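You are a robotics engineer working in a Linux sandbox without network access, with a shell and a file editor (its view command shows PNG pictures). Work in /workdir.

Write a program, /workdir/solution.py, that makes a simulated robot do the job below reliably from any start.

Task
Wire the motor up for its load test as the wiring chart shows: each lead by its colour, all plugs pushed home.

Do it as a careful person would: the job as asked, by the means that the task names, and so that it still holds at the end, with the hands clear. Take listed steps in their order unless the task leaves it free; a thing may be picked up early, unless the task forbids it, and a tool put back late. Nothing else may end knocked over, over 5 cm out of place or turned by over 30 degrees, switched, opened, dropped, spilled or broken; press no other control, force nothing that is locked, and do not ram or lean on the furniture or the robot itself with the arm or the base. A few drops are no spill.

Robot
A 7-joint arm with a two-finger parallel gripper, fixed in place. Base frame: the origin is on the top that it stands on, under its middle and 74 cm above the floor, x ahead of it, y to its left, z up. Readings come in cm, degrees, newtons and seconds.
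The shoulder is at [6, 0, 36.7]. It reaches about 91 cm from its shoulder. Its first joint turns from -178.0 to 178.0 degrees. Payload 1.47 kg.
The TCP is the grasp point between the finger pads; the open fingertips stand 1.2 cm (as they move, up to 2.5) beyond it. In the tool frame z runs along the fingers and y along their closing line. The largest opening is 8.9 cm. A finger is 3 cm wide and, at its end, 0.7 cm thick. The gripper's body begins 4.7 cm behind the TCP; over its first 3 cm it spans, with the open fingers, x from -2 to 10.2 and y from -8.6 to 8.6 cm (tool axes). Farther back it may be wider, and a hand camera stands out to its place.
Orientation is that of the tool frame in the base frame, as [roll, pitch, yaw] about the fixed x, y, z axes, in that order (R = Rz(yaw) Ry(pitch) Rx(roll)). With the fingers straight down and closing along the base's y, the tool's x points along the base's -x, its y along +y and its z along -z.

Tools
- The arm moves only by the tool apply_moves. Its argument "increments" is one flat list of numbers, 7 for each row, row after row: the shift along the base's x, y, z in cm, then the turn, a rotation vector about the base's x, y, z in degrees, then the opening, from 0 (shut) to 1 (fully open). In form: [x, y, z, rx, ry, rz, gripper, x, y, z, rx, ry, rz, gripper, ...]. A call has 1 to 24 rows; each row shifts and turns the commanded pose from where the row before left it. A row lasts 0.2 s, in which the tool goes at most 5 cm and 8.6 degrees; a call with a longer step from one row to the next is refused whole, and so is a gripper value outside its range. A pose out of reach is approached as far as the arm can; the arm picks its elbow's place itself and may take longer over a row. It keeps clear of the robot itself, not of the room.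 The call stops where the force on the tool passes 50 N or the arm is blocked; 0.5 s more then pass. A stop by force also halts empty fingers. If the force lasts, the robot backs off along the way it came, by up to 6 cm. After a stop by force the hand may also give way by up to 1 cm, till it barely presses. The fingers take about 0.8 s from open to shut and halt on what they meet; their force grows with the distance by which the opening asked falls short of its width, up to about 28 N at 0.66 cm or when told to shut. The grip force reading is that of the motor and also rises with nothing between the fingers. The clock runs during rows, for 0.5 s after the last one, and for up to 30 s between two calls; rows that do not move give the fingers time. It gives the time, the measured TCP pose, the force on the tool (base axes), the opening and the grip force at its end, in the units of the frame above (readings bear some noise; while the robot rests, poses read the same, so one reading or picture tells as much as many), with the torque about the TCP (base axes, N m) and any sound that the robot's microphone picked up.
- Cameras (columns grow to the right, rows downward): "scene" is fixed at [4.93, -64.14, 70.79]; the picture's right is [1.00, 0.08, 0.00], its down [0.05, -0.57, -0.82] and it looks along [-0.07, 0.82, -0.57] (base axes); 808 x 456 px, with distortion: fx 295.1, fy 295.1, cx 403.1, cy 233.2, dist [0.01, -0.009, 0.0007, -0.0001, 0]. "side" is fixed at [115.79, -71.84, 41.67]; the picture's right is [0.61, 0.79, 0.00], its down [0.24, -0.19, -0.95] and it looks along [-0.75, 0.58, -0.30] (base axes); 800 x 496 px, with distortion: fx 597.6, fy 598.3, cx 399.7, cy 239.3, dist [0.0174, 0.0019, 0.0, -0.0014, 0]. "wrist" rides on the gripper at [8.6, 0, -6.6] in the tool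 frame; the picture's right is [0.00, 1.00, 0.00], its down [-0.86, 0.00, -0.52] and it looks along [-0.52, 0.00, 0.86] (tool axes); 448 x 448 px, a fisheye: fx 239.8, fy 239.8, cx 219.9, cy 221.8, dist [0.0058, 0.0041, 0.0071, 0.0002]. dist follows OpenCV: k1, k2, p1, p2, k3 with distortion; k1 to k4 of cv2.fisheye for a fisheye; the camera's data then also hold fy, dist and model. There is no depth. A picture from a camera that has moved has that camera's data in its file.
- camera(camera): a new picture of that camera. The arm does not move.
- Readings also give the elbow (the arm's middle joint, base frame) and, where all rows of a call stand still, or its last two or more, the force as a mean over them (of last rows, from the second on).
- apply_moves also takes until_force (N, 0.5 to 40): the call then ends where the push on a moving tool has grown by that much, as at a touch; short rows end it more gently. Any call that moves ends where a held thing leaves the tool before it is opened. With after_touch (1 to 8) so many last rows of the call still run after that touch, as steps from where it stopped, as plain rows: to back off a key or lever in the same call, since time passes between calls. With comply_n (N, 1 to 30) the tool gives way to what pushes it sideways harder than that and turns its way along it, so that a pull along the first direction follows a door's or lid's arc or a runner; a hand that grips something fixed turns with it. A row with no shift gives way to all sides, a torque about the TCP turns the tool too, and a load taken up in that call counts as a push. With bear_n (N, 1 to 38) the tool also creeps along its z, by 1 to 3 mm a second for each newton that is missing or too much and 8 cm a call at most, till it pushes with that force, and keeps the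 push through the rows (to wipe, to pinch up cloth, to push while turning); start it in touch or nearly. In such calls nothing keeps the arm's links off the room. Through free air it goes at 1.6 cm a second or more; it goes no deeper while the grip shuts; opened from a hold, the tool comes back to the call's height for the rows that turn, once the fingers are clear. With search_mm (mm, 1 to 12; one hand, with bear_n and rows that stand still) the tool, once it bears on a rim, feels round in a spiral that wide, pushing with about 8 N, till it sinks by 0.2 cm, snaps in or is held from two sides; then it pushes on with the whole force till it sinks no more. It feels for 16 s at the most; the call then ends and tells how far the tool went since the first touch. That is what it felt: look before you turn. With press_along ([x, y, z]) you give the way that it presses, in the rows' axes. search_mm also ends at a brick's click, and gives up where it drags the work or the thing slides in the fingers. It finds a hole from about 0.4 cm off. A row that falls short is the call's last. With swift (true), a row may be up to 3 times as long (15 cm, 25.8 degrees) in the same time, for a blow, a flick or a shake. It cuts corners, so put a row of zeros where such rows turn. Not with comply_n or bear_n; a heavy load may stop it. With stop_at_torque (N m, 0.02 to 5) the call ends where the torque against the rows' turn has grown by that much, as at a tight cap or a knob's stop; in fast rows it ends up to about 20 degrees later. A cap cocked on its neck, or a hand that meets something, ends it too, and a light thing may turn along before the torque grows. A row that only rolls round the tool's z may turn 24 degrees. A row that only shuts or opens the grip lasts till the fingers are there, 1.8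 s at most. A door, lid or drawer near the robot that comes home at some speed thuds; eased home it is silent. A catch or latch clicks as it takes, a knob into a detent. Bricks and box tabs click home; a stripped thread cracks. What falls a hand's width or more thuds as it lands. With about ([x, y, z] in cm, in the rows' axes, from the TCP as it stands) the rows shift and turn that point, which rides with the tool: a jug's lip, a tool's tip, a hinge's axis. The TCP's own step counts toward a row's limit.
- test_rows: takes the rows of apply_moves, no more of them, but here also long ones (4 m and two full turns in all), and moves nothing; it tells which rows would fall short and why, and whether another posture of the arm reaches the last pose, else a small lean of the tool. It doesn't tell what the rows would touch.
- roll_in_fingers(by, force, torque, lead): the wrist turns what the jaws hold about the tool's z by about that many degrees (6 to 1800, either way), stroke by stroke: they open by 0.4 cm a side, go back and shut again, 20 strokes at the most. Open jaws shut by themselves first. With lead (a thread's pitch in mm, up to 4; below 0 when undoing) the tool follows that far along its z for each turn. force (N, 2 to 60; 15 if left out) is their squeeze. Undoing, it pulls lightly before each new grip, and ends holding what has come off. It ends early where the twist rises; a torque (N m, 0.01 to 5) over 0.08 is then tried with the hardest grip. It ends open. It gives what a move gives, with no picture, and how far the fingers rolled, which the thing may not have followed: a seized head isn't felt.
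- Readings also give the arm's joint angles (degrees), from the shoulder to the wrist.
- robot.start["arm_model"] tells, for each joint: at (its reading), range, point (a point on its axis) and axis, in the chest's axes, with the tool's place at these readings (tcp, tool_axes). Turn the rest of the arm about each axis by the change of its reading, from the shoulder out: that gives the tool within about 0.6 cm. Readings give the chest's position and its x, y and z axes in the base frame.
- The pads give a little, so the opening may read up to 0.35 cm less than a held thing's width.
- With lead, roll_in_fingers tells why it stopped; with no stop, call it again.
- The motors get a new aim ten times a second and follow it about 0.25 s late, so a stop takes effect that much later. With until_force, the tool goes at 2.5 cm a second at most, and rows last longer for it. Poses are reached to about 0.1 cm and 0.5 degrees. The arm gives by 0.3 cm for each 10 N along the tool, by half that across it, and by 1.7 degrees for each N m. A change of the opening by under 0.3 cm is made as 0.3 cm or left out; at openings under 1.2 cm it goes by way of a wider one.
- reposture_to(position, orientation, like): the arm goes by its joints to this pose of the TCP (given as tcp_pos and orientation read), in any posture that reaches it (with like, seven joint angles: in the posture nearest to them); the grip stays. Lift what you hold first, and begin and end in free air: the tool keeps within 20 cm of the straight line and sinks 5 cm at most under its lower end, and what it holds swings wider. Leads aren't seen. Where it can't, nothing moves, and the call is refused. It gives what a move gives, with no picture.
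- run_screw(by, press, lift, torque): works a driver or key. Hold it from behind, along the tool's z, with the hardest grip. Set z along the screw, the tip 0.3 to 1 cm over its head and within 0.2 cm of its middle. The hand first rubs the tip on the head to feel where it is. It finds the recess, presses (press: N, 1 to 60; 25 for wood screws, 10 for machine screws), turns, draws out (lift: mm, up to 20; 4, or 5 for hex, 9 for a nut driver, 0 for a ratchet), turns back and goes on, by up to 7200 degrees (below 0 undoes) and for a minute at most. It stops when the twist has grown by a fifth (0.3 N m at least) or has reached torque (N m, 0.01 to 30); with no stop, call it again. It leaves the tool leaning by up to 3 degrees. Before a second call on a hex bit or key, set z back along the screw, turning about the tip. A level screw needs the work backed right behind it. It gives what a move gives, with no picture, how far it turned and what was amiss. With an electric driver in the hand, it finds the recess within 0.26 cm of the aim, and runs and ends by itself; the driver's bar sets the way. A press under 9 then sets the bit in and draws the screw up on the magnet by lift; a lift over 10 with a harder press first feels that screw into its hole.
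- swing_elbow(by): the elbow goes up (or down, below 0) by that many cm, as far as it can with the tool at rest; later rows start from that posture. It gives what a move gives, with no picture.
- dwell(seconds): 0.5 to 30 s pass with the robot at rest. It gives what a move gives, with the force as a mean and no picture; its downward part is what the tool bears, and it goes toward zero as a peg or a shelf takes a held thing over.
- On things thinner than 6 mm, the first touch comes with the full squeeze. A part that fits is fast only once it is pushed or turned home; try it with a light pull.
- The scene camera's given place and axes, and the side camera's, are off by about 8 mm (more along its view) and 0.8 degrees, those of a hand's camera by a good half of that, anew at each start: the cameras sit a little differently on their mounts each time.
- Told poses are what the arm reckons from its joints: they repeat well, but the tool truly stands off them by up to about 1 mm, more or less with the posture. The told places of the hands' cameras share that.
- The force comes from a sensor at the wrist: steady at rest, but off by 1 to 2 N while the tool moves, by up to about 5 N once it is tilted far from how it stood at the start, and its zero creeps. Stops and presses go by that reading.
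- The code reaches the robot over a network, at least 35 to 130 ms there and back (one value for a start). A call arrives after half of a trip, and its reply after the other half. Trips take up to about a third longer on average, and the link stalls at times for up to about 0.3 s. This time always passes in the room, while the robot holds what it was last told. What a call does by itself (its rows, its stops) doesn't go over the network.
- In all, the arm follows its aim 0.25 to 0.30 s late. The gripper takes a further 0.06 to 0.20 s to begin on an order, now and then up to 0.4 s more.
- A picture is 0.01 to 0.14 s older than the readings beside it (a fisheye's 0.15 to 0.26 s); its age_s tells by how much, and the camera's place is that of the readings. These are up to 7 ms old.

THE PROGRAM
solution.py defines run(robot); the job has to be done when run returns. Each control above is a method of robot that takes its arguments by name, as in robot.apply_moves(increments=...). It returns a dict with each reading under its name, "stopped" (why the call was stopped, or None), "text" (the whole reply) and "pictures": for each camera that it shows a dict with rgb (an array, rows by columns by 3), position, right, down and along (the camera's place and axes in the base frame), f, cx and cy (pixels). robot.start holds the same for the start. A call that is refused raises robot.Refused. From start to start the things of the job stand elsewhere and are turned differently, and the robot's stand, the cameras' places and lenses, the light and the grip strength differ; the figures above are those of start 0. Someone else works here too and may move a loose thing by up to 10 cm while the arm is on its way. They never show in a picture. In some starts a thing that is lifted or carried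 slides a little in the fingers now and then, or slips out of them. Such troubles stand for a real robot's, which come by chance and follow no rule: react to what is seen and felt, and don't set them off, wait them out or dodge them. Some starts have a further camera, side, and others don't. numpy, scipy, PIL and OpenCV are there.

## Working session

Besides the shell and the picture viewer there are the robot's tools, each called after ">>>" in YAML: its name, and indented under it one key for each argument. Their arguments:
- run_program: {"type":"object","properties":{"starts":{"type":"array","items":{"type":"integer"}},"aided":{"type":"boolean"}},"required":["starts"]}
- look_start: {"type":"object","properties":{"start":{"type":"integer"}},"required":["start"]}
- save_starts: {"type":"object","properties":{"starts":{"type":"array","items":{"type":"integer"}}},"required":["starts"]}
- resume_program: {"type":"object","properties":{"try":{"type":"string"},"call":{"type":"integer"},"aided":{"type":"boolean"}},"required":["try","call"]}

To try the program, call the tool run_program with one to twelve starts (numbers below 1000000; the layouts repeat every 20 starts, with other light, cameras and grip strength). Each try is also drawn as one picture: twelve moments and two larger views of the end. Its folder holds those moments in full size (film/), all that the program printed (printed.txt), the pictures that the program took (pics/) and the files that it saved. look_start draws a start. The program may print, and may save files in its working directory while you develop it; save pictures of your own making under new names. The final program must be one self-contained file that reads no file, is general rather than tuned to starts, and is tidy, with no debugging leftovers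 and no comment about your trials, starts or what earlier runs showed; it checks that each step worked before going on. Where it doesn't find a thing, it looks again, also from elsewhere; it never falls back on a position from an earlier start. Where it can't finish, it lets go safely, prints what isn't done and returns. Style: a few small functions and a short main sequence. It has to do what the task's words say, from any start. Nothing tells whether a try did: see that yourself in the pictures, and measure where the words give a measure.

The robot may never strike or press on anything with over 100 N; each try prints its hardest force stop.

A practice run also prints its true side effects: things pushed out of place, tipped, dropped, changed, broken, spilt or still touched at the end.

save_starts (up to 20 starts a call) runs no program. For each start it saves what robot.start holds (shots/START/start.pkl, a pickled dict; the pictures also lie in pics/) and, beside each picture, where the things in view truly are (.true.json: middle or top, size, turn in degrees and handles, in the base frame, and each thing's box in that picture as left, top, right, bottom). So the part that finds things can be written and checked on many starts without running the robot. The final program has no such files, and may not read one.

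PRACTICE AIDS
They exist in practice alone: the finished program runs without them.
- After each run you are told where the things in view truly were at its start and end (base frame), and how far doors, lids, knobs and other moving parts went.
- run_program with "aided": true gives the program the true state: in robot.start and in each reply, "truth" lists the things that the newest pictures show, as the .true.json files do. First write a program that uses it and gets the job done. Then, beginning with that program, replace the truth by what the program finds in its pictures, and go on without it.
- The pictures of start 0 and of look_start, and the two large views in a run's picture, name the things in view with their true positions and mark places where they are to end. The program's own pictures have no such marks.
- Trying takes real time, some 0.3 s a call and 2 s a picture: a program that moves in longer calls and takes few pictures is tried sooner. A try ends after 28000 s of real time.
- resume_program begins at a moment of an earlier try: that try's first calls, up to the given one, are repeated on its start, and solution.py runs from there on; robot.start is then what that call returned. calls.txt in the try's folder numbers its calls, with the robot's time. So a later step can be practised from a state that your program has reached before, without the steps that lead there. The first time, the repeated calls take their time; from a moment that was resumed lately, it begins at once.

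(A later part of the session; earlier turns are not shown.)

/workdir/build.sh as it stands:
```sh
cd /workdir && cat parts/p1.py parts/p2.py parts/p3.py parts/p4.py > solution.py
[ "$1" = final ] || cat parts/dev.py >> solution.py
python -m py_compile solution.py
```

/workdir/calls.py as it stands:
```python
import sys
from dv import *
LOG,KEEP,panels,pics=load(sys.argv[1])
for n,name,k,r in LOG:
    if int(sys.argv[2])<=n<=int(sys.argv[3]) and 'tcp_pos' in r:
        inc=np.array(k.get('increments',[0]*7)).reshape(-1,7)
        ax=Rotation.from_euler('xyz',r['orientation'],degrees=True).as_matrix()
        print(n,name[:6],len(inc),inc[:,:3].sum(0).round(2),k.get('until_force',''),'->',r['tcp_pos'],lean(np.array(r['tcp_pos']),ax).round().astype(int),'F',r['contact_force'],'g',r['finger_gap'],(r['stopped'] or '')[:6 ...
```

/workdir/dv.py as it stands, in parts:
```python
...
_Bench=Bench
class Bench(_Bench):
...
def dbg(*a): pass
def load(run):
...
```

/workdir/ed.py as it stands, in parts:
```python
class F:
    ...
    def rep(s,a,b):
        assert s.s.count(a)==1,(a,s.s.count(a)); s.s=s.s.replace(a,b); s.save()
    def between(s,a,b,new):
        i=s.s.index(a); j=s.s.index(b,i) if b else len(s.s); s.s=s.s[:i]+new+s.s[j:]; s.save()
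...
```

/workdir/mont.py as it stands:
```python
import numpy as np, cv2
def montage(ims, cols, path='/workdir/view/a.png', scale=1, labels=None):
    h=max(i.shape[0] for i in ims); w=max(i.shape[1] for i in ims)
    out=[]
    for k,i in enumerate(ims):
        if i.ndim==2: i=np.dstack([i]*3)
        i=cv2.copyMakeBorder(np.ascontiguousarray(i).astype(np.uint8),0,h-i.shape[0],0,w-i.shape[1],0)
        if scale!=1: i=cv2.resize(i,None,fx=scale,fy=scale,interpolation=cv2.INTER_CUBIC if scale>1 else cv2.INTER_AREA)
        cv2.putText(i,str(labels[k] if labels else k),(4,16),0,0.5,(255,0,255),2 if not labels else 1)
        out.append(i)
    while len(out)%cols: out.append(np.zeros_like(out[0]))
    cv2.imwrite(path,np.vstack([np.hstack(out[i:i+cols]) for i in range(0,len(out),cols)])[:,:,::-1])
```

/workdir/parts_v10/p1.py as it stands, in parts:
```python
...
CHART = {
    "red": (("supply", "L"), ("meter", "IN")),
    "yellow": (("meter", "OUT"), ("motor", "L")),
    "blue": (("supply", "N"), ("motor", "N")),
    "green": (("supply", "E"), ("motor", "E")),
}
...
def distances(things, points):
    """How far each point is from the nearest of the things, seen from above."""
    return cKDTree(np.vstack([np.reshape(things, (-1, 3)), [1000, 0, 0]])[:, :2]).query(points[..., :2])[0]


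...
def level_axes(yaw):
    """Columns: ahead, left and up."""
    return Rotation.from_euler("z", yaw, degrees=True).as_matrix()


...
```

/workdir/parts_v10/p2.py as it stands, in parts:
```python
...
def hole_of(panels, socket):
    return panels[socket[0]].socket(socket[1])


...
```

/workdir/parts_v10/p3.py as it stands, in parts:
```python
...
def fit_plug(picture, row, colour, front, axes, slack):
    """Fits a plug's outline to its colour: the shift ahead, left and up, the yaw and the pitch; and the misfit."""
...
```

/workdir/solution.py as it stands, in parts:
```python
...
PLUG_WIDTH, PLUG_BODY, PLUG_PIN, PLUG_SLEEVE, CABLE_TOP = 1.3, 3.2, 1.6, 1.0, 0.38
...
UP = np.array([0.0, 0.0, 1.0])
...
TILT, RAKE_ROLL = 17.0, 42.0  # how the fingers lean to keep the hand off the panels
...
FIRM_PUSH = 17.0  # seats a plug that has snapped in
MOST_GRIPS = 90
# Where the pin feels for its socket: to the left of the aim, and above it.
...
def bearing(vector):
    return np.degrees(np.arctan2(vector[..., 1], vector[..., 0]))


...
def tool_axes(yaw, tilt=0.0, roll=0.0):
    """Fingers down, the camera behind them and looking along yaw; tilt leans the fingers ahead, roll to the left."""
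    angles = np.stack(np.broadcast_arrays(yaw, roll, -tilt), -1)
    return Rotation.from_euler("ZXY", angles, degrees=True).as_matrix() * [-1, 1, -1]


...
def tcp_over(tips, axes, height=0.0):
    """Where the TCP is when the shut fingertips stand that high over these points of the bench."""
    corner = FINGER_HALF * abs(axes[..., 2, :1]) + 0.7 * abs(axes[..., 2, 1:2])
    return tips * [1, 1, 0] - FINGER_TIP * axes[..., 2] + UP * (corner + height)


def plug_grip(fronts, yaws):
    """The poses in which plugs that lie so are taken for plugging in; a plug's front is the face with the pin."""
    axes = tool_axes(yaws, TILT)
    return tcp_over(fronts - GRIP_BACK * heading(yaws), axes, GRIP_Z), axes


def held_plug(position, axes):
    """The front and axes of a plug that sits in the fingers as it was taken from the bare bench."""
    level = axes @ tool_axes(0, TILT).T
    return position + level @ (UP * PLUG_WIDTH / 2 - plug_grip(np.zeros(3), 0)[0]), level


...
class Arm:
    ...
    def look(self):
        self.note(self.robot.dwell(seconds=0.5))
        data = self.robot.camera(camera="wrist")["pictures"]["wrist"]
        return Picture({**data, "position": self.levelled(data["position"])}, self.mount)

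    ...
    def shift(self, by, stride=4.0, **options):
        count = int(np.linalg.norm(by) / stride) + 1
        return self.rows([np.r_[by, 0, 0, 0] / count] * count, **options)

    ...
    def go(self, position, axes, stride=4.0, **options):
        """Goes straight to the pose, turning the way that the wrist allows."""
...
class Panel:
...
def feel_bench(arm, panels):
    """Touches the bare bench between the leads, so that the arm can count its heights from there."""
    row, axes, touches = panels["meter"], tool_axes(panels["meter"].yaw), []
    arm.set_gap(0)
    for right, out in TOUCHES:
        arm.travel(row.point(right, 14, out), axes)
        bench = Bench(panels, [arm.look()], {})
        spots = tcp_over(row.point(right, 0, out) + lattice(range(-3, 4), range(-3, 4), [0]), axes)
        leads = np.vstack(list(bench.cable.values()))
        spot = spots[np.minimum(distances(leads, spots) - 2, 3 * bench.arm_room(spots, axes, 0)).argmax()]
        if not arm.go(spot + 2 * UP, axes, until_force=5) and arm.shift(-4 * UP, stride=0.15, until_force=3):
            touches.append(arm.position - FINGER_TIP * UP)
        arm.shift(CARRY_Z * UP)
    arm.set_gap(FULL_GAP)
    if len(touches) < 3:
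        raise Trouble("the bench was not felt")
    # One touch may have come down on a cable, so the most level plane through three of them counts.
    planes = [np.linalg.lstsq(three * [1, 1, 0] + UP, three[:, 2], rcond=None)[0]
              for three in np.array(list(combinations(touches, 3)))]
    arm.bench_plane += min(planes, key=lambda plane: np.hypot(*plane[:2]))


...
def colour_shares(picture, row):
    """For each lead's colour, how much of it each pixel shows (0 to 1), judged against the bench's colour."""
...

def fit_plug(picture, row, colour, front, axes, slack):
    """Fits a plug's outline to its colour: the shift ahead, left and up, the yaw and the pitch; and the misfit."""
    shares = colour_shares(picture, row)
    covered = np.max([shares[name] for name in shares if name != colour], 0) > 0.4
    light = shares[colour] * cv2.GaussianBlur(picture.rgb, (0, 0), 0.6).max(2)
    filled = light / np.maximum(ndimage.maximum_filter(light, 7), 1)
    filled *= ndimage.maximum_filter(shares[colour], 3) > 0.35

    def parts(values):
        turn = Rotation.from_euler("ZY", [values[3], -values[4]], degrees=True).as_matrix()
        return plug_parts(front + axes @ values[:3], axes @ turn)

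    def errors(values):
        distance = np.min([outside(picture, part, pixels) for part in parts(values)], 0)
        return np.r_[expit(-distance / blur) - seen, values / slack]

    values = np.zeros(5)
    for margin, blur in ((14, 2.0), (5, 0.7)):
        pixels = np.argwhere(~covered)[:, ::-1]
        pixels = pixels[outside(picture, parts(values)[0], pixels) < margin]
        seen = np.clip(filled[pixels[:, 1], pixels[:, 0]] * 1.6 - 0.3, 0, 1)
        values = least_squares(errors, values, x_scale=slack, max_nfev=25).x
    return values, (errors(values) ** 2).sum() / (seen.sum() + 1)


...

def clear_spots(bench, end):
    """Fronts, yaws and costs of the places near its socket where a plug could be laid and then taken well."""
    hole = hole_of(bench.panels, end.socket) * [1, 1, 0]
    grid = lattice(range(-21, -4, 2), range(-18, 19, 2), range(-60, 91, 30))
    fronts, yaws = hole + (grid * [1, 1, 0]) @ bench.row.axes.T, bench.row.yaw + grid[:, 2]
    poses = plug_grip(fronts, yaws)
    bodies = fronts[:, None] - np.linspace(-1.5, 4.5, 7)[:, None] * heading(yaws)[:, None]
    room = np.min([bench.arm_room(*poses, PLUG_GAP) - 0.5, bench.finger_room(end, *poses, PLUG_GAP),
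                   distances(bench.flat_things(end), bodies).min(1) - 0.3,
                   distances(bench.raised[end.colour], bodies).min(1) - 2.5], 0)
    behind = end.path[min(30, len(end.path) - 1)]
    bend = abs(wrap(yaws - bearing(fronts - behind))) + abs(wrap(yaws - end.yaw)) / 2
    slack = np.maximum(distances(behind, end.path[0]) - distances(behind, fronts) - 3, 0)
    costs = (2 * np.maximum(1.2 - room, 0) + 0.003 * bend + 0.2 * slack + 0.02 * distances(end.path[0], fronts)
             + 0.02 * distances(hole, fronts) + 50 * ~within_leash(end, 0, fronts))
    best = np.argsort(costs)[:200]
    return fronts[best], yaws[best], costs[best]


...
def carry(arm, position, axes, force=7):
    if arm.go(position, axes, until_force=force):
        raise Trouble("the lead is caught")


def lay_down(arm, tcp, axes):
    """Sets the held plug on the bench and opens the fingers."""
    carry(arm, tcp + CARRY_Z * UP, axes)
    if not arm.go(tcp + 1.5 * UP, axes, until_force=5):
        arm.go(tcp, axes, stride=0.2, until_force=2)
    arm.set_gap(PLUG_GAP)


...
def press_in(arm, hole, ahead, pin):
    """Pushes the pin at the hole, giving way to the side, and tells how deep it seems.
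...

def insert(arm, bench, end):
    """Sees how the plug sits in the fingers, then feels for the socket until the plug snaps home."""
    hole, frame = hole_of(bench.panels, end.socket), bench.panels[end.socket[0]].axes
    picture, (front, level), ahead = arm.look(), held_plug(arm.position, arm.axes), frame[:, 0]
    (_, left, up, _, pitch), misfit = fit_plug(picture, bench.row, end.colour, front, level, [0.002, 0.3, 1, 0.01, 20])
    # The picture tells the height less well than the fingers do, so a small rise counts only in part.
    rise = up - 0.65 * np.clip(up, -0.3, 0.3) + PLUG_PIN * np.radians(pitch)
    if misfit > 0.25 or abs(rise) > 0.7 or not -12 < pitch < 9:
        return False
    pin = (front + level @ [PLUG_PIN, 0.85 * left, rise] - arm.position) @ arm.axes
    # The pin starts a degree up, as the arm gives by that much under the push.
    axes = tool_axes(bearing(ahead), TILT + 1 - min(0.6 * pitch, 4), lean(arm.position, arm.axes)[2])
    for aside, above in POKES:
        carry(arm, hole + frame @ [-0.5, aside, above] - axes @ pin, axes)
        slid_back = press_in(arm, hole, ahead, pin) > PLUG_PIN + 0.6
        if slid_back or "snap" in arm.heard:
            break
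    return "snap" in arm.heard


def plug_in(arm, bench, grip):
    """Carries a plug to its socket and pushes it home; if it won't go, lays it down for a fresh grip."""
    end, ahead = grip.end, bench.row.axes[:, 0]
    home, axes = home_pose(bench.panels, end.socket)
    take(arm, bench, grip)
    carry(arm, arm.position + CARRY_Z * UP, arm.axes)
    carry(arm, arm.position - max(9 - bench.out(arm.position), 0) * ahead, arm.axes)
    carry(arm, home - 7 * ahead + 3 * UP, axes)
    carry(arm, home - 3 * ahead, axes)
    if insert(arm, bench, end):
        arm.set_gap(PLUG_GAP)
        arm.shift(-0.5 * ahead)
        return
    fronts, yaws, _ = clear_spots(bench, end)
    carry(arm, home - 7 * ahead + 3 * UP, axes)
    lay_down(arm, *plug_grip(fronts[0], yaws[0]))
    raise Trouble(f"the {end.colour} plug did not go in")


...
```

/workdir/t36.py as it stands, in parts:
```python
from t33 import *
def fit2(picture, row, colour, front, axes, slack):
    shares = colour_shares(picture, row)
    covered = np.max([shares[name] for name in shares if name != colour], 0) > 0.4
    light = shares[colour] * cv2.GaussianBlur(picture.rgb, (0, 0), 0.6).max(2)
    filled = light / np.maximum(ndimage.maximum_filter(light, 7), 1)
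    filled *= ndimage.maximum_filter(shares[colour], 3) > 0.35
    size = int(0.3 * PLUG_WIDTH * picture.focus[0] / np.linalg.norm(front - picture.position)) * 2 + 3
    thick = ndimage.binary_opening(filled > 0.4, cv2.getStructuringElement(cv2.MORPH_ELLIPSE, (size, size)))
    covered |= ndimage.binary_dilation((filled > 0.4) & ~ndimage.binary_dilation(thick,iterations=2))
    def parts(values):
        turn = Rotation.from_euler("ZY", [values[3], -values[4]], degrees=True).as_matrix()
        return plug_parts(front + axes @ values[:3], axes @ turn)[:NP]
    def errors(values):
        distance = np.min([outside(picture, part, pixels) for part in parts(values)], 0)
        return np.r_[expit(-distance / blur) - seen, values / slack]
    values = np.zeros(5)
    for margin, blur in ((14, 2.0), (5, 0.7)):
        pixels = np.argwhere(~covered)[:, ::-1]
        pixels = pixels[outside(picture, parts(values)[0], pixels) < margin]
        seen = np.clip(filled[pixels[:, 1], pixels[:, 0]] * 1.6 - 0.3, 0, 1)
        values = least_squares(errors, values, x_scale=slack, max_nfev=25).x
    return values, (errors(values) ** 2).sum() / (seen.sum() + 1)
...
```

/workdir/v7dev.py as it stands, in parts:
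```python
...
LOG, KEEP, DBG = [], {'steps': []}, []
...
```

```bash
cd /workdir && cat ed.py; cat summ.py; cat t32.py; cat steps.py; ls runs/033* | head -30
```

```text
class F:
    def __init__(s,n): s.p=f'/workdir/parts/{n}.py'; s.s=open(s.p).read()
    def rep(s,a,b):
        assert s.s.count(a)==1,(a,s.s.count(a)); s.s=s.s.replace(a,b); s.save()
    def between(s,a,b,new):
        i=s.s.index(a); j=s.s.index(b,i) if b else len(s.s); s.s=s.s[:i]+new+s.s[j:]; s.save()
    def save(s): open(s.p,'w').write(s.s)
import sys,glob,re,collections
for d in sorted(glob.glob(f'/workdir/runs/{sys.argv[1]}_start*'),key=lambda d:int(d.split('start')[1])):
    try: L=open(d+'/dbg.txt').read().split('\n')
    except Exception as e: print(d,e); continue
    out=[]
    for l in L:
        if 'GRIP' in l:
            w=l.split(); out.append(w[2][0].upper() if w[3]=='plug_in' else w[2][0]+{'rake':'~','move':'','drag':'>','unplug':'<'}[w[3]])
        elif 'poke' in l: out[-1]+='.'
        elif 'TROUBLE' in l:
            t='!'+l.split(']')[0][1:]+':'+l.split('TROUBLE')[1].strip().replace('the ','').replace('arm was stopped in row','')[:34]
            if out and out[-1].split(':')[-1]==t.split(':')[-1]: continue
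            out.append(t)
        elif 'NOTE refused' in l and int(l[1:l.index(']')])<60: pass
        elif 'END' in l or 'NOTE' in l or 'cpu' in l: out.append("ref" if "refused" in l else l[:42].replace("NOTE ",""))
    print(d.split('/')[-1],' '.join(out))
from fl import *
import sys
panels,pics=rebuild(sys.argv[1])
print({n:(p.middle[:2].round(2),round(p.yaw,2)) for n,p in panels.items()})
row=panels['meter']; ims=[];lab=[]
for p in pics:
    ty=p.told[:,0]; tz=0.86*p.told[:,2]-0.52*p.told[:,1]; tz/=np.linalg.norm(tz); tx=np.cross(ty,tz); ax=np.column_stack([tx,ty,tz])
    tcp=p.data['position']-8.6*tx+6.6*tz
    for c in CHART:
      for s in CHART[c]:
        home,axes=home_pose(panels,s)
        if np.linalg.norm(tcp-(home-3*row.axes[:,0]))<1.2:
            front,level=held_plug(tcp,ax)
            v,m=fit_plug(p,row,c,front,level,[0.002,0.3,1,0.01,20])
            h=hole_of(panels,s); r=find_ring(p,panels[s[0]],s[1],0.6)
            print(p.n,s,'tcp off',((tcp-home)@row.axes).round(2),'lean',(lean(tcp,ax)-[row.yaw,0,0]).round(1),'reach',reach_room(home,axes).round(2),'fit',v.round(2),round(m,2),'ring',None if r is None else (r-p.project(h)).round(1))
            c0=p.project(h).astype(int); im=p.rgb.astype(np.uint8).copy(); k=4
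            im=cv2.resize(im[c0[1]-70:c0[1]+30,c0[0]-50:c0[0]+50],None,fx=k,fy=k,interpolation=cv2.INTER_CUBIC)
            circ=h+0.87*heading(np.arange(0,360,30))[:,[2,0,1]]@panels[s[0]].axes.T
            for q in p.project(circ): cv2.circle(im,tuple(((q-[c0[0]-50,c0[1]-70]+.5)*k).astype(int).tolist()),2,(255,0,255),-1)
            ims.append(im);lab.append(f'{p.n} {s}')
montage(ims,5,labels=lab)
import sys
from dv import *
def steps(run,sel=None,cols=3,scale=0.5):
    LOG,KEEP,panels,pics=load(run)
    ims=[];lab=[]
    for i,(n,plugged,g) in enumerate(KEEP['steps']):
        if sel and i not in sel: continue
        ps=[p for p in pics if p.n<=n][-3:]
        b=Bench(panels,ps,plugged)
        im,px=draw_bench(b,panels['meter'])
        for name,p in panels.items():
            cv2.polylines(im,[px([p.point(-p.width/2,0),p.point(p.width/2,0)])],False,(255,255,255),2)
        for name,label in plugged: cv2.circle(im,tuple(px(panels[name].socket(label)).tolist()),7,(255,255,255),-1)
        if g:
            cv2.circle(im,tuple(px(g[1]).tolist()),12,(255,0,255),3)
            if g[3]: cv2.arrowedLine(im,tuple(px(g[1]).tolist()),tuple(px(g[3][0]).tolist()),(255,0,255),2)
        ims.append(im);lab.append(f'{i} @{n}')
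    montage(ims,cols,scale=scale,labels=lab)
if __name__=='__main__':
    steps(sys.argv[1],[int(a) for a in sys.argv[2:]] or None)
runs/033_start240:
calls.txt
film
film.png
pics
printed.txt
solution.py

runs/033_start241:
calls.txt
film
film.png
pics
printed.txt
solution.py

runs/033_start242:
calls.txt
film
film.png
pics
printed.txt
solution.py

runs/033_start243:
calls.txt
film
film.png
pics
printed.txt
```

```bash
cd /workdir && cat dv.py; cat t33.py; cat t37.py; nproc
```

```text
import pickle,time,glob,os
for f in ('p1','p2','p3','p4'):
    if os.path.exists(f'/workdir/parts/{f}.py'): exec(compile(open(f'/workdir/parts/{f}.py').read(),f,'exec'))
from mont import *
_Bench=Bench
class Bench(_Bench):
    def __init__(s,panels,pics,plugged,*a):
        _Bench.__init__(s,panels,pics,plugged,*a); s.shares=next(from_above(panels,pics,plugged,(0.5,)))[1]
def dbg(*a): pass
def load(run):
    LOG,KEEP=pickle.load(open(f'/workdir/runs/{run}/log.pkl','rb'))
    panels={n:Panel(n,*v) for n,v in KEEP['panels'].items()} if 'panels' in KEEP else None
    pics=[]
    for n,name,k,r in LOG:
        if name=='camera' and 'wrist' in r['pictures']:
            w=r['pictures']['wrist']; p=Picture({**w,'position':w['position']-UP*(at_height(w['position'],1)@KEEP.get('plane',np.zeros(3)))},np.r_[KEEP.get('mount',np.zeros(6)),0][:7]); p.n=n; p.truth=r.get('truth'); p.last=last; pics.append(p)
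        elif 'tcp_pos' in r: last=r
    return LOG,KEEP,panels,pics
RGB={'red':(255,40,40),'yellow':(240,210,0),'blue':(50,110,255),'green':(0,200,0)}
def draw_bench(b,row,k=0.7):
    im=np.tensordot(b.shares,np.array(list(RGB.values())),1).clip(0,255).astype(np.uint8)
    im=np.ascontiguousarray(cv2.copyMakeBorder(im,30,4,0,0,0,value=(60,60,60)))
    def px(p):
        l=(np.asarray(p)-row.middle)@row.axes
        return np.stack([(-l[...,1]+56)/CELL,(-l[...,0]-0.6)/CELL+30],-1).astype(np.int32)
    cv2.polylines(im,[px([[14,23,0],[14,-13.5,0],[-14,-13.5,0]])],False,(128,128,128))
    for r in (24,70): cv2.polylines(im,[px(SHOULDER+r*heading(np.arange(-120,30,3)))],False,(80,80,80))
    for c in RGB:
        for f,y in b.plugs[c]:
            cv2.arrowedLine(im,tuple(px(f-3.2*heading(y)).tolist()),tuple(px(f+1.6*heading(y)).tolist()),(255,255,255),1,tipLength=.2)
    return im,px
from fl import *
import sys
def inhand(run):
    panels,pics=rebuild(run); row=panels['meter']; out=[]
    for p in pics:
        ty=p.told[:,0]; tz=0.86*p.told[:,2]-0.52*p.told[:,1]; tz/=np.linalg.norm(tz); tx=np.cross(ty,tz); ax=np.column_stack([tx,ty,tz])
        tcp=p.data['position']-8.6*tx+6.6*tz
        for c in CHART:
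          for s in CHART[c]:
            home,axes=home_pose(panels,s)
            if np.linalg.norm(tcp-(home-3*row.axes[:,0]))<1.2 and abs(ax-axes).max()<.05: out.append((run,p,row,c,s,tcp,ax))
    return out
def draw(p,row,c,front,level,v,k=4):
    shares=colour_shares(p,row)
    light = shares[c] * cv2.GaussianBlur(p.rgb, (0, 0), 0.6).max(2)
    filled = light / np.maximum(ndimage.maximum_filter(light, 7), 1)
    filled *= ndimage.maximum_filter(shares[c], 3) > 0.35
    c0=p.project(front).astype(int); o=np.array([c0[0]-25,c0[1]-60])
    def crop(im): return cv2.resize(im[o[1]:o[1]+80,o[0]:o[0]+50],None,fx=k,fy=k,interpolation=cv2.INTER_NEAREST)
    g=lambda a: cv2.cvtColor((np.clip(a,0,1)*255).astype(np.uint8),cv2.COLOR_GRAY2RGB)
    ims=[crop(p.rgb.astype(np.uint8)),crop(g(shares[c])),crop(g(filled*1.6-.3))]
    turn = Rotation.from_euler("ZY", [v[3], -v[4]], degrees=True).as_matrix()
    for part in plug_parts(front+level@v[:3],level@turn):
        q=p.project(part); h=q[ConvexHull(q).vertices]
        for im in ims[::2]: cv2.polylines(im,[((h-o+.5)*k).astype(np.int32)],True,(255,0,255),1)
    return np.hstack(ims)
if __name__=='__main__':
    D=inhand('033_start242'); pickle.dump(D,open('ih242.pkl','wb'))
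    ims=[];lab=[]
    for run,p,row,c,s,tcp,ax in D[2:3]+D[6:11]:
        front,level=held_plug(tcp,ax)
        v,m=fit_plug(p,row,c,front,level,[0.002,0.3,1,0.01,20])
        ims.append(draw(p,row,c,front,level,v));lab.append(f'{p.n} {v[[2,4]].round(2)} {m:.2f}')
    montage(ims,3,labels=lab)
from t36 import *
D=pickle.load(open('ih.pkl','rb')); R=[]
for run,p,row,c,tcp,ax,pokes,sn in D:
    p.rgb=p.rgb.astype(np.float32); p.grey=p.rgb.mean(2)
    front,level=held_plug(tcp,ax)
    a,ma=fit_plug(p,row,c,front,level,[0.002,0.3,1,0.01,20]); b,mb=fit2(p,row,c,front,level,[0.002,0.3,1,0.01,20])
    R.append((run,p.n,c,a,ma,b,mb,pokes,sn))
pickle.dump(R,open('ihr.pkl','wb'))
A=np.array([r[3] for r in R]);B=np.array([r[5] for r in R])
print('diff pct',np.percentile(B-A,[1,10,50,90,99],axis=0)[:,[1,2,4]].round(2))
print('misfit',np.percentile([r[4] for r in R],[50,90,99]).round(3),np.percentile([r[6] for r in R],[50,90,99]).round(3))
for run,n,c,a,ma,b,mb,pokes,sn in R:
    if len(pokes)!=1 or not pokes[0] or abs(b[4]-a[4])>2 or abs(b[4])>7:
        print(run,n,c,a[[1,2,4]].round(2),round(ma,2),'|',b[[1,2,4]].round(2),round(mb,2),len(pokes),pokes[-1:],None if sn is None else sn.round(2))
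ok=[r for r in R if r[8] is not None]
Y=np.array([r[8][2] for r in ok])
for j in (3,5):
    X=np.array([[r[j][2],r[j][4],1] for r in ok]); w=np.linalg.lstsq(X,Y,rcond=None)[0]; print(w.round(3),(Y-X@w).std().round(3),Y.std().round(3))
2
```

```bash
cd /workdir && cat > t38.py <<'EOF'
from dv import *
import sys,re
src=open('t36.py').read(); exec(src[src.index('def fit2'):src.index("if __name__")])
A=[];S=[]
for d in sorted(glob.glob(f'/workdir/runs/{sys.argv[1]}_start*')):
    run=d.split('/')[-1]; LOG,KEEP,panels,pics=load(run); row=panels['meter']; byn={p.n:p for p in pics}
    for i,(n,plugged,g) in enumerate(KEEP['steps']):
        ps=[p for p in pics if p.n<=n][-3:]
        if i%2==0 or i==len(KEEP['steps'])-1:
          for socket in plugged:
            c=[c for c in CHART if socket in CHART[c]][0]
            hole,axes=hole_of(panels,socket),panels[socket[0]].axes
            p=min(ps,key=lambda p:np.linalg.norm(p.position-hole))
            a,ma=fit_plug(p,row,c,hole,axes,[2,0.05,0.02,3,1]); b,mb=fit2(p,row,c,hole,axes,[2,0.05,0.02,3,1])
            S.append((run,n,socket,a[0],ma,b[0],mb))
        if g:
            nxt=[p for p in pics if p.n>n]
            L=open(d+'/dbg.txt').read()
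            if nxt and f'[{nxt[0].n}]   fit aim' in L:
                b_=_Bench(panels,ps,plugged) if False else Bench(panels,ps,plugged)
                if not b_.plugs[g[0]]: continue
                f,y=min(b_.plugs[g[0]],key=lambda q:distances(g[1],q[0]))
                a,ma=fit_plug(nxt[0],row,g[0],f,level_axes(y),[1,1,0.001,20,0.01]); b,mb=fit2(nxt[0],row,g[0],f,level_axes(y),[1,1,0.001,20,0.01])
                A.append((run,n,g[0],a,ma,b,mb))
pickle.dump((A,S),open(f'cmp{sys.argv[1]}.pkl','wb'))
a=np.array([x[3] for x in A]);b=np.array([x[5] for x in A])
print('aim',len(A),np.percentile(b-a,[0,1,10,50,90,99,100],axis=0)[:,[0,1,3]].round(2))
print('misfit',np.percentile([x[4] for x in A],[50,90,99,100]).round(3),np.percentile([x[6] for x in A],[50,90,99,100]).round(3))
s=np.array([x[3:] for x in S])
print('socket',len(S)); print(np.percentile(s,[0,1,10,50,90,99,100],axis=0).round(2))
EOF
(time python t38.py 032 > o32.txt) 2>&1 | grep real & (time python t38.py 029 > o29.txt) 2>&1 | grep real; wait; cat o32.txt o29.txt
```

```text
real	3m56.034s
real	7m2.719s
aim 55 [[-0.04 -0.05 -0.93]
 [-0.04 -0.02 -0.5 ]
 [-0.   -0.   -0.08]
 [ 0.    0.    0.  ]
 [ 0.    0.    0.06]
 [ 0.01  0.    0.23]
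 [ 0.01  0.    0.37]]
misfit [0.009 0.031 0.097 0.123] [0.009 0.029 0.099 0.129]
socket 172
[[-0.24  0.01 -0.24  0.01]
 [-0.22  0.01 -0.22  0.01]
 [-0.16  0.01 -0.16  0.01]
 [-0.03  0.02 -0.04  0.02]
 [ 0.05  0.03  0.05  0.03]
 [ 0.12  0.05  0.12  0.05]
 [ 0.13  0.1   0.12  0.07]]
aim 118 [[-0.44 -0.02 -0.79]
 [-0.32 -0.01 -0.74]
 [-0.01 -0.   -0.11]
 [ 0.    0.   -0.  ]
 [ 0.    0.    0.1 ]
 [ 0.01  0.01  0.4 ]
 [ 0.01  0.04  3.06]]
misfit [0.009 0.056 0.168 0.205] [0.009 0.049 0.16  0.206]
socket 367
[[-0.44  0.01 -0.44  0.01]
 [-0.29  0.01 -0.3   0.01]
 [-0.14  0.01 -0.14  0.01]
 [-0.04  0.02 -0.04  0.02]
 [ 0.03  0.03  0.03  0.03]
 [ 0.06  0.04  0.06  0.04]
 [ 0.08  0.04  0.08  0.05]]
```

```bash
cd /workdir && python - <<'EOF'
import pickle,numpy as np
R=pickle.load(open('ihr.pkl','rb'))
for i,(run,n,c,a,ma,b,mb,pokes,sn) in enumerate(R):
    if len(pokes)!=1 or not pokes[0] or abs(b[4])>7:
        nx=[r for r in R[i+1:] if r[0]==run and r[2]==c][:1] if not (pokes and pokes[-1]) else []
        print(run,n,c,b[[1,2,4]].round(2),round(mb,2),len(pokes),pokes[-1:],None if sn is None else sn.round(2),'next',[ (r[1],r[5][[2,4]].round(2)) for r in nx])
print(np.histogram([r[5][4] for r in R],[-30,-15,-12,-9,-6,-3,0,3,6,9,30]))
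EOF
```

```text
026_start26 248 red [0.16 0.01 3.92] 0.08 4 [True] [ 0.1   0.21  0.27 11.  ] next []
026_start26 731 yellow [  0.12  -0.39 -17.13] 0.08 0 [] None next [(791, array([-0.22, -8.76]))]
026_start26 791 yellow [ 0.17 -0.22 -8.76] 0.02 1 [True] [ 0.14  0.27 -0.18 27.5 ] next []
026_start26 864 blue [ 0.17 -0.28 -9.44] 0.02 2 [True] [ 0.1   0.24 -0.17 28.2 ] next []
026_start43 370 red [  0.04  -0.14 -19.12] 3.35 0 [] None next [(402, array([0.  , 2.69]))]
026_start43 839 green [ -0.02  -0.37 -13.7 ] 0.08 0 [] None next [(899, array([ -0.21, -12.42]))]
026_start43 899 green [ -0.05  -0.21 -12.42] 0.14 0 [] None next [(1106, array([-0.31, -2.91]))]
026_start50 430 yellow [-0.06  0.26 11.93] 0.01 0 [] None next [(462, array([ 0.02, -0.18]))]
026_start50 626 green [-0.05 -0.17  5.17] 0.01 2 [False] None next [(678, array([-0.15,  0.69]))]
026_start56 598 yellow [ 0.06 -0.06 -1.82] 0.01 5 [True] [ 0.02  0.04 -0.06 18.9 ] next []
027_start60 220 red [  0.02   0.05 -10.79] 0.05 1 [True] [-1.00e-02 -8.00e-02  4.00e-02  1.93e+01] next []
027_start60 495 blue [  0.05  -0.39 -16.93] 0.07 7 [False] None next [(649, array([-0.04,  1.66]))]
027_start60 698 blue [-0.02 -0.08 -5.05] 0.08 4 [True] [-0.18 -0.1   0.31 18.1 ] next []
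027_start60 956 green [  2.02  -1.32 -18.31] 0.3 0 [] None next [(1014, array([-0.1 , -3.27]))]
027_start64 142 red [-0.11  0.07  7.39] 0.01 1 [True] [-0.09 -0.13  0.06 14.2 ] next []
027_start72 499 green [-0.06  0.04  0.55] 0.02 4 [True] [ 0.25 -0.08  0.14 14.31] next []
027_start73 259 red [-0.06 -0.14 -3.68] 0.01 2 [True] [-0.06 -0.13 -0.2  24.1 ] next []
027_start77 284 red [ 0.11 -0.25  0.59] 0.01 2 [True] [ 0.14  0.08 -0.31 17.4 ] next []
029_start120 1534 blue [-0.01 -0.17 -4.17] 0.09 4 [True] [-0.32  0.03  0.21 19.5 ] next []
029_start122 591 yellow [-0.05  0.01 -0.84] 0.09 4 [True] [-0.31 -0.1   0.3  17.9 ] next []
029_start126 395 red [-0.01  0.42  0.34] 0.01 7 [True] [-0.09 -0.17  0.54 18.7 ] next []
029_start126 712 green [-0.04 -0.11 -3.53] 0.04 4 [True] [-0.06 -0.11  0.25 17.2 ] next []
029_start126 784 yellow [-0.05  0.03 -3.23] 0.03 4 [True] [ 0.09 -0.08  0.22 16.2 ] next []
029_start126 854 blue [-0.02  0.1  -1.31] 0.02 4 [True] [-0.05 -0.13  0.35 17.5 ] next []
029_start142 607 red [ 0.11 -0.17  1.83] 0.01 2 [True] [-0.18  0.07 -0.15 18.9 ] next []
029_start142 707 yellow [0.1  0.1  0.15] 0.01 2 [True] [ 0.05  0.07 -0.03 17.3 ] next []
029_start142 1056 blue [ 0.1   0.2  11.29] 0.01 0 [] None next [(1247, array([0.03, 2.59]))]
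029_start146 682 blue [-0.01 -0.19 -7.65] 0.01 1 [True] [-1.90e-01 -4.00e-02  1.00e-02  2.43e+01] next []
029_start163 539 red [-0.05  0.04  2.32] 0.01 2 [True] [-0.08 -0.06 -0.07 18.2 ] next []
032_start227 544 green [-0.01 -0.08  0.13] 0.03 4 [True] [ 0.1  -0.07  0.12 15.9 ] next []
032_start232 217 red [ 0.13 -0.    3.13] 0.01 2 [True] [-0.18  0.1  -0.08 18.  ] next []
(array([  4,   2,   2,   3,  34, 122, 106,  22,   2,   2]), array([-30, -15, -12,  -9,  -6,  -3,   0,   3,   6,   9,  30]))
```

```bash
cd /workdir && head -24 runs/033_start247/calls.txt | cut -c1-260; cat runs/033_start247/printed.txt; grep -n "TROUBLE" runs/026_start50/dbg.txt | head; cat t28.py
```

```text
1 6.5 s apply_moves
2 9.1 s reposture_to
3 12.5 s apply_moves
4 13.5 s dwell
5 13.6 s camera
6 15.8 s apply_moves
7 17.0 s reposture_to
8 18.0 s apply_moves
9 29.0 s apply_moves
10 30.0 s dwell
11 30.1 s camera
12 35.0 s apply_moves
13 38.8 s apply_moves
14 57.1 s apply_moves
15 59.6 s reposture_to
16 63.8 s apply_moves
17 64.8 s dwell
18 64.8 s camera
19 66.4 s apply_moves
20 68.0 s reposture_to
21 69.0 s apply_moves
22 79.9 s apply_moves
23 80.9 s dwell
24 81.0 s camera
Trouble: the arm was stopped in row 17: the force on the tool passed its limit at 50 N (the readings are from after the stop); the commanded pose is now the measured one
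All eight plugs are home.
23:[274] TROUBLE the arm was stopped in row 1: the force on the tool passed its limit at 50 N (the readings are from after the stop); the commanded pose is now the measured one
58:[435] TROUBLE the yellow plug did not go in
107:[649] TROUBLE the lead is caught
import pickle,glob,sys,numpy as np
for pat in sys.argv[1:]:
  for d in sorted(glob.glob(f'/workdir/runs/{pat}_start*'),key=lambda d:int(d.split('start')[1])):
    try: LOG,KEEP=pickle.load(open(d+'/log.pkl','rb'))
    except Exception: continue
    if 'plane' not in KEEP: continue
    T=[(r['tcp_pos'],r['contact_force'],bool(r['stopped'])) for n,name,k,r in LOG[:70] if k.get('until_force')==3 and abs(k['increments'][2]+0.148)<0.01 and r['stopped']]
    P=np.array([t[0] for t in T])-[0,0,2.5]
    res=P[:,2]-np.c_[P[:,:2],np.ones(len(P))]@KEEP['plane']
    print(d.split('/')[-1],' '.join(f'({p[0]:.0f},{p[1]:.0f}) {p[2]:.2f} F{t[1][2]:.0f}' for p,t in zip(P,T)),'| slope deg',np.degrees(KEEP['plane'][:2]).round(2),'res',abs(res).max().round(2),'rise',np.r_[KEEP['mount'],0][6].round(2))
```

```bash
cd /workdir && sed -n 17,24p runs/026_start50/dbg.txt | cut -c1-200; python calls.py 026_start50 270 276 | cut -c1-250; python t28.py 032 029 | cut -c1-200
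```

```text
[250]   poke True F 27.95 d 1.9
[264]   fit plugs_in_sockets red [-0.05, -0.01, -0.0, 0.71, -0.01] 0.01
[264]   fit plugs_in_sockets red [-0.05, -0.04, 0.0, 0.51, -0.03] 0.02
[264] GRIP yellow plug_in ('meter', 'OUT') cost 9.54 [39.96, -27.42, 2.93] [159.84, 17.0, 0.0] n 2
[270]   fit aim yellow [-0.42, 0.08, -0.0, 11.88, -0.0] 0.13
[273]   gap 1.31
[274] TROUBLE the arm was stopped in row 1: the force on the tool passed its limit at 50 N (the readings are from after the stop); the commanded pose is now the measured one
[288]   fit plugs_in_sockets red [-0.11, -0.0, -0.0, 0.34, -0.03] 0.01
271 apply_ 2 [ 0.46  0.24 -4.54] 5 -> [40.52, -27.14, 4.41] [172  17   0] F [-0.2, 0.5, 0.6] g 2.32 
272 apply_ 8 [-0.06  0.01 -1.52] 3 -> [40.41, -27.16, 2.98] [172  17   0] F [0.1, 0.4, 0.7] g 2.32 stopped in row 8: the force on the tool changed by as much a
273 apply_ 3 [0. 0. 0.]  -> [40.39, -27.15, 2.98] [172  17   0] F [-0.8, 0.5, 0.4] g 1.31 
274 apply_ 2 [0. 0. 6.] 7 -> [40.81, -27.27, 3.89] [172  16   0] F [0.8, 0.4, 2.6] g 0.29 stopped in row 1: the force on the tool passed its limit at 
275 apply_ 3 [ 0.    0.   -0.91] 3 -> [40.81, -27.35, 3.58] [172  16   0] F [0.1, 0.3, 0.5] g 0.29 stopped in row 2: the force on the tool changed by as much a
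276 apply_ 3 [0. 0. 0.]  -> [40.82, -27.35, 3.58] [172  16   0] F [0.1, 0.4, 0.4] g 1.57 
032_start26 (35,-17) -0.38 F0 (36,-26) -0.44 F0 (64,-25) -0.65 F0 (63,-17) -0.62 F0 | slope deg [-0.44  0.16] res 0.03 rise -0.47
032_start215 (37,-18) -0.02 F0 (37,-31) 0.02 F-0 (63,-30) 0.03 F0 (69,-22) 0.05 F-0 | slope deg [0.02 0.13] res 0.07 rise -0.12
032_start224 (36,-22) -0.02 F0 (32,-36) -0.02 F0 (64,-29) -0.03 F0 (65,-27) -0.04 F1 | slope deg [-0.02  0.01] res 0.01 rise -0.24
032_start227 (31,-10) -0.02 F0 (33,-20) -0.02 F1 (64,-17) -0.02 F0 (68,-9) 0.00 F1 | slope deg [-0.  0.] res 0.02 rise -0.23
032_start229 (35,-14) -0.10 F0 (36,-27) -0.14 F0 (62,-26) -0.19 F0 (62,-13) -0.18 F0 | slope deg [-0.11  0.04] res 0.03 rise -0.17
032_start232 (32,-12) -0.10 F0 (30,-18) -0.09 F0 (66,-17) -0.09 F1 (62,-6) -0.11 F0 | slope deg [-0.  -0.1] res 0.0 rise -0.2
029_start120 (31,-18) -0.08 F0 (37,-33) -0.04 F1 (67,-29) -0.05 F0 (66,-22) -0.06 F1 | slope deg [ 0.01 -0.14] res 0.0 rise -0.18
029_start122 (21,-26) -0.06 F0 (15,-32) -0.05 F1 (38,-54) -0.05 F0 (47,-43) -0.04 F1 | slope deg [ 0.02 -0.  ] res 0.01 rise -0.21
029_start123 (24,-23) -0.06 F0 (15,-32) -0.04 F1 (39,-54) -0.05 F1 (45,-42) -0.03 F1 | slope deg [ 0.02 -0.01] res 0.01 rise -0.24
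029_start126 (34,-16) -0.04 F1 (35,-25) -0.05 F1 (63,-24) -0.04 F1 (68,-13) 0.57 F1 | slope deg [0.5  1.79] res 0.14 rise -0.01
029_start131 (36,-22) -0.03 F0 (36,-31) -0.03 F0 (62,-30) -0.03 F0 (62,-22) -0.03 F0 | slope deg [-0. -0.] res 0.0 rise -0.15
029_start142 (21,-26) -0.08 F1 (14,-32) -0.06 F1 (38,-54) -0.06 F1 (43,-48) -0.05 F1 | slope deg [-0.01 -0.05] res 0.01 rise -0.14
029_start143 (23,-23) -0.04 F0 (15,-32) -0.03 F0 (38,-54) -0.04 F1 (45,-42) -0.05 F1 | slope deg [-0.05 -0.02] res 0.0 rise -0.11
029_start146 (35,-18) -0.09 F1 (36,-27) -0.05 F0 (64,-24) -0.07 F0 (69,-14) -0.07 F0 | slope deg [ 0.02 -0.12] res 0.01 rise -0.17
029_start163 (24,-23) -0.06 F-0 (15,-31) -0.04 F-0 (38,-53) -0.02 F0 (45,-42) -0.03 F0 | slope deg [-0.01 -0.08] res 0.0 rise -0.16
029_start183 (23,-23) -0.05 F0 (15,-32) -0.07 F1 (38,-54) -0.05 F1 (45,-42) -0.09 F0 | slope deg [-0.05 -0.03] res 0.02 rise -0.17
```

```bash
cd /workdir && python - <<'EOF'
from ed import F
f=F('p3')
f.between('def fit_plug(','    def parts(values):','''def plug_pixels(picture, row, colour, distance):
    """How much of each pixel a plug of this colour fills, and where cables or other plugs may hide it."""
    shares = colour_shares(picture, row)
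    light = shares[colour] * cv2.GaussianBlur(picture.rgb, (0, 0), 0.6).max(2)
    filled = light / np.maximum(ndimage.maximum_filter(light, 7), 1)
    filled *= ndimage.maximum_filter(shares[colour], 3) > 0.35
    size = 2 * int(0.3 * PLUG_WIDTH * picture.focus[0] / distance) + 3
    thick = ndimage.binary_opening(filled > 0.4, cv2.getStructuringElement(cv2.MORPH_ELLIPSE, (size, size)))
    cable = ndimage.binary_dilation((filled > 0.4) & ~ndimage.binary_dilation(thick, iterations=2))
    others = np.max([shares[name] for name in shares if name != colour], 0) > 0.4
    return np.clip(filled * 1.6 - 0.3, 0, 1), cable | others


def fit_plug(picture, row, colour, front, axes, slack):
    """Fits a plug's outline to its colour: the shift ahead, left and up, the yaw and the pitch; and the misfit."""
    filled, covered = plug_pixels(picture, row, colour, np.linalg.norm(front - picture.position))

''')
f.rep("seen = np.clip(filled[pixels[:, 1], pixels[:, 0]] * 1.6 - 0.3, 0, 1)","seen = filled[pixels[:, 1], pixels[:, 0]]")
f=F('p1')
f.rep("MOST_GRIPS = 90","MOST_GRIPS = 120")
f.rep('''def plug_grip(fronts, yaws):''','''def plug_grip(fronts, yaws, tilt=TILT):''')
f.rep('''    axes = tool_axes(yaws, TILT)
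    return tcp_over(fronts''','''    axes = tool_axes(yaws, tilt)
    return tcp_over(fronts''')
f=F('p2')
f.rep("if not arm.go(spot + 2 * UP, axes, until_force=5) and arm.shift(-4 * UP, stride=0.15, until_force=3):",
      "if not arm.go(spot + 1.5 * UP, axes, until_force=5) and arm.shift(-3 * UP, stride=0.07, until_force=3):")
f=F('p4')
f.rep("def clear_spots(bench, end):","def clear_spots(bench, end, tilt=TILT):")
f.rep("    poses = plug_grip(fronts, yaws)\n","    poses = plug_grip(fronts, yaws, tilt)\n")
f.between('def insert(arm, bench, end):','    # The pin starts a degree up','''def held_pin(arm, bench, colour):
    """Sees how a plug sits in the fingers: its pin's tip in the tool frame (None if it sits badly), and its pitch."""
    picture, (front, level) = arm.look(), held_plug(arm.position, arm.axes)
    (_, left, up, _, pitch), misfit = fit_plug(picture, bench.row, colour, front, level, [0.002, 0.3, 1, 0.01, 20])
    # The picture tells the height less well than the fingers do, so a small rise counts only in part.
    rise = up - 0.65 * np.clip(up, -0.3, 0.3) + PLUG_PIN * np.radians(pitch)
    if misfit > 0.25 or abs(rise) > 0.7 or not -12 < pitch < 9:
        return None, pitch
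    return (front + level @ [PLUG_PIN, 0.85 * left, rise] - arm.position) @ arm.axes, pitch


def insert(arm, panels, socket, pin, pitch):
    """Feels for the socket with the pin until the plug snaps home; tells whether it did."""
    hole, frame = hole_of(panels, socket), panels[socket[0]].axes
''')
f.rep("axes = tool_axes(bearing(ahead), TILT + 1 - min","axes = tool_axes(panels[socket[0]].yaw, TILT + 1 - min")
f.rep("slid_back = press_in(arm, hole, ahead, pin) > PLUG_PIN + 0.6","slid_back = press_in(arm, hole, frame[:, 0], pin) > PLUG_PIN + 0.6")
f.rep('''    if insert(arm, bench, end):
''','''    pin, pitch = held_pin(arm, bench, end.colour)
    if pin is not None and insert(arm, bench.panels, end.socket, pin, pitch):
''')
f.rep('''    fronts, yaws, _ = clear_spots(bench, end)
    carry(arm, home - 7 * ahead + 3 * UP, axes)
    lay_down(arm, *plug_grip(fronts[0], yaws[0]))
''','''    tilt = TILT - np.clip(pitch, -18, 0)
    fronts, yaws, _ = clear_spots(bench, end, tilt)
    carry(arm, home - 7 * ahead + 3 * UP, axes)
    lay_down(arm, *plug_grip(fronts[0], yaws[0], tilt))
''')
f.rep("if it won't go, lays it down for a fresh grip.","if it won't go, lays it down level for a fresh grip.")
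EOF
sh build.sh && awk 'length>120' solution.py | head; sed -n 88,112p runs/027_start60/dbg.txt | cut -c1-170 | grep -v in_sockets; grep -n "\[4[6-9][0-9]\]" runs/027_start60/dbg.txt | grep -v in_sockets | cut -c1-170
```

```text
    DBG.append(f'[{SPY.n}] ' + ' '.join(str(np.round(x, 2).tolist()) if isinstance(x, (np.ndarray, float, np.floating)) else str(x) for x in a))
        dbg('GRIP', grip.end.colour, grip.use.__name__, grip.end.socket, 'cost', grip.cost, grip.tcp, lean(grip.tcp, grip.axes), 'n', len(bench.plugged))
    dbg('  poke', r, 'F', max(-np.dot(x['mean force'], ahead) for x in rs), 'd', (np.array(LOG[k][3]['tcp_pos']) + arm.axes @ pin - hole) @ ahead)
[608] GRIP blue move ('motor', 'N') cost 4.4 [80.71, -20.87, 3.01] [174.46, -35.0, 0.0] n 4
[614]   fit aim blue [-0.18, -0.03, 0.0, 0.14, -0.0] 0.0
[617]   gap 1.33
[634] GRIP blue plug_in ('motor', 'N') cost 0 [75.23, -21.59, 2.93] [37.2, 17.0, 0.0] n 4
[640]   fit aim blue [-0.01, 0.13, 0.0, 0.81, -0.0] 0.01
[643]   gap 1.33
[649]   fit insert blue [0.0, -0.01, -0.04, 0.0, 1.7] 0.01
[668]   poke True F 17.73 d 1.66
[682] GRIP blue plug_in ('supply', 'N') cost 5 [25.86, -19.64, 2.93] [154.77, 17.0, 0.0] n 5
[689]   fit aim blue [0.21, -0.09, 0.0, -2.04, -0.0] 0.09
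[692]   gap 1.82
[698]   fit insert blue [-0.0, -0.02, -0.05, -0.0, -3.22] 0.09
[705]   poke False F 11.38 d 0.22
59:[462]   gap 1.33
64:[479] GRIP blue plug_in ('supply', 'N') cost 0 [25.61, -17.85, 2.93] [182.36, 17.0, 0.0] n 4
65:[486]   fit aim blue [0.22, 0.09, -0.0, -0.08, -0.0] 0.05
66:[489]   gap 1.33
67:[495]   fit insert blue [0.0, 0.07, -0.32, 0.0, -4.57] 0.19
```

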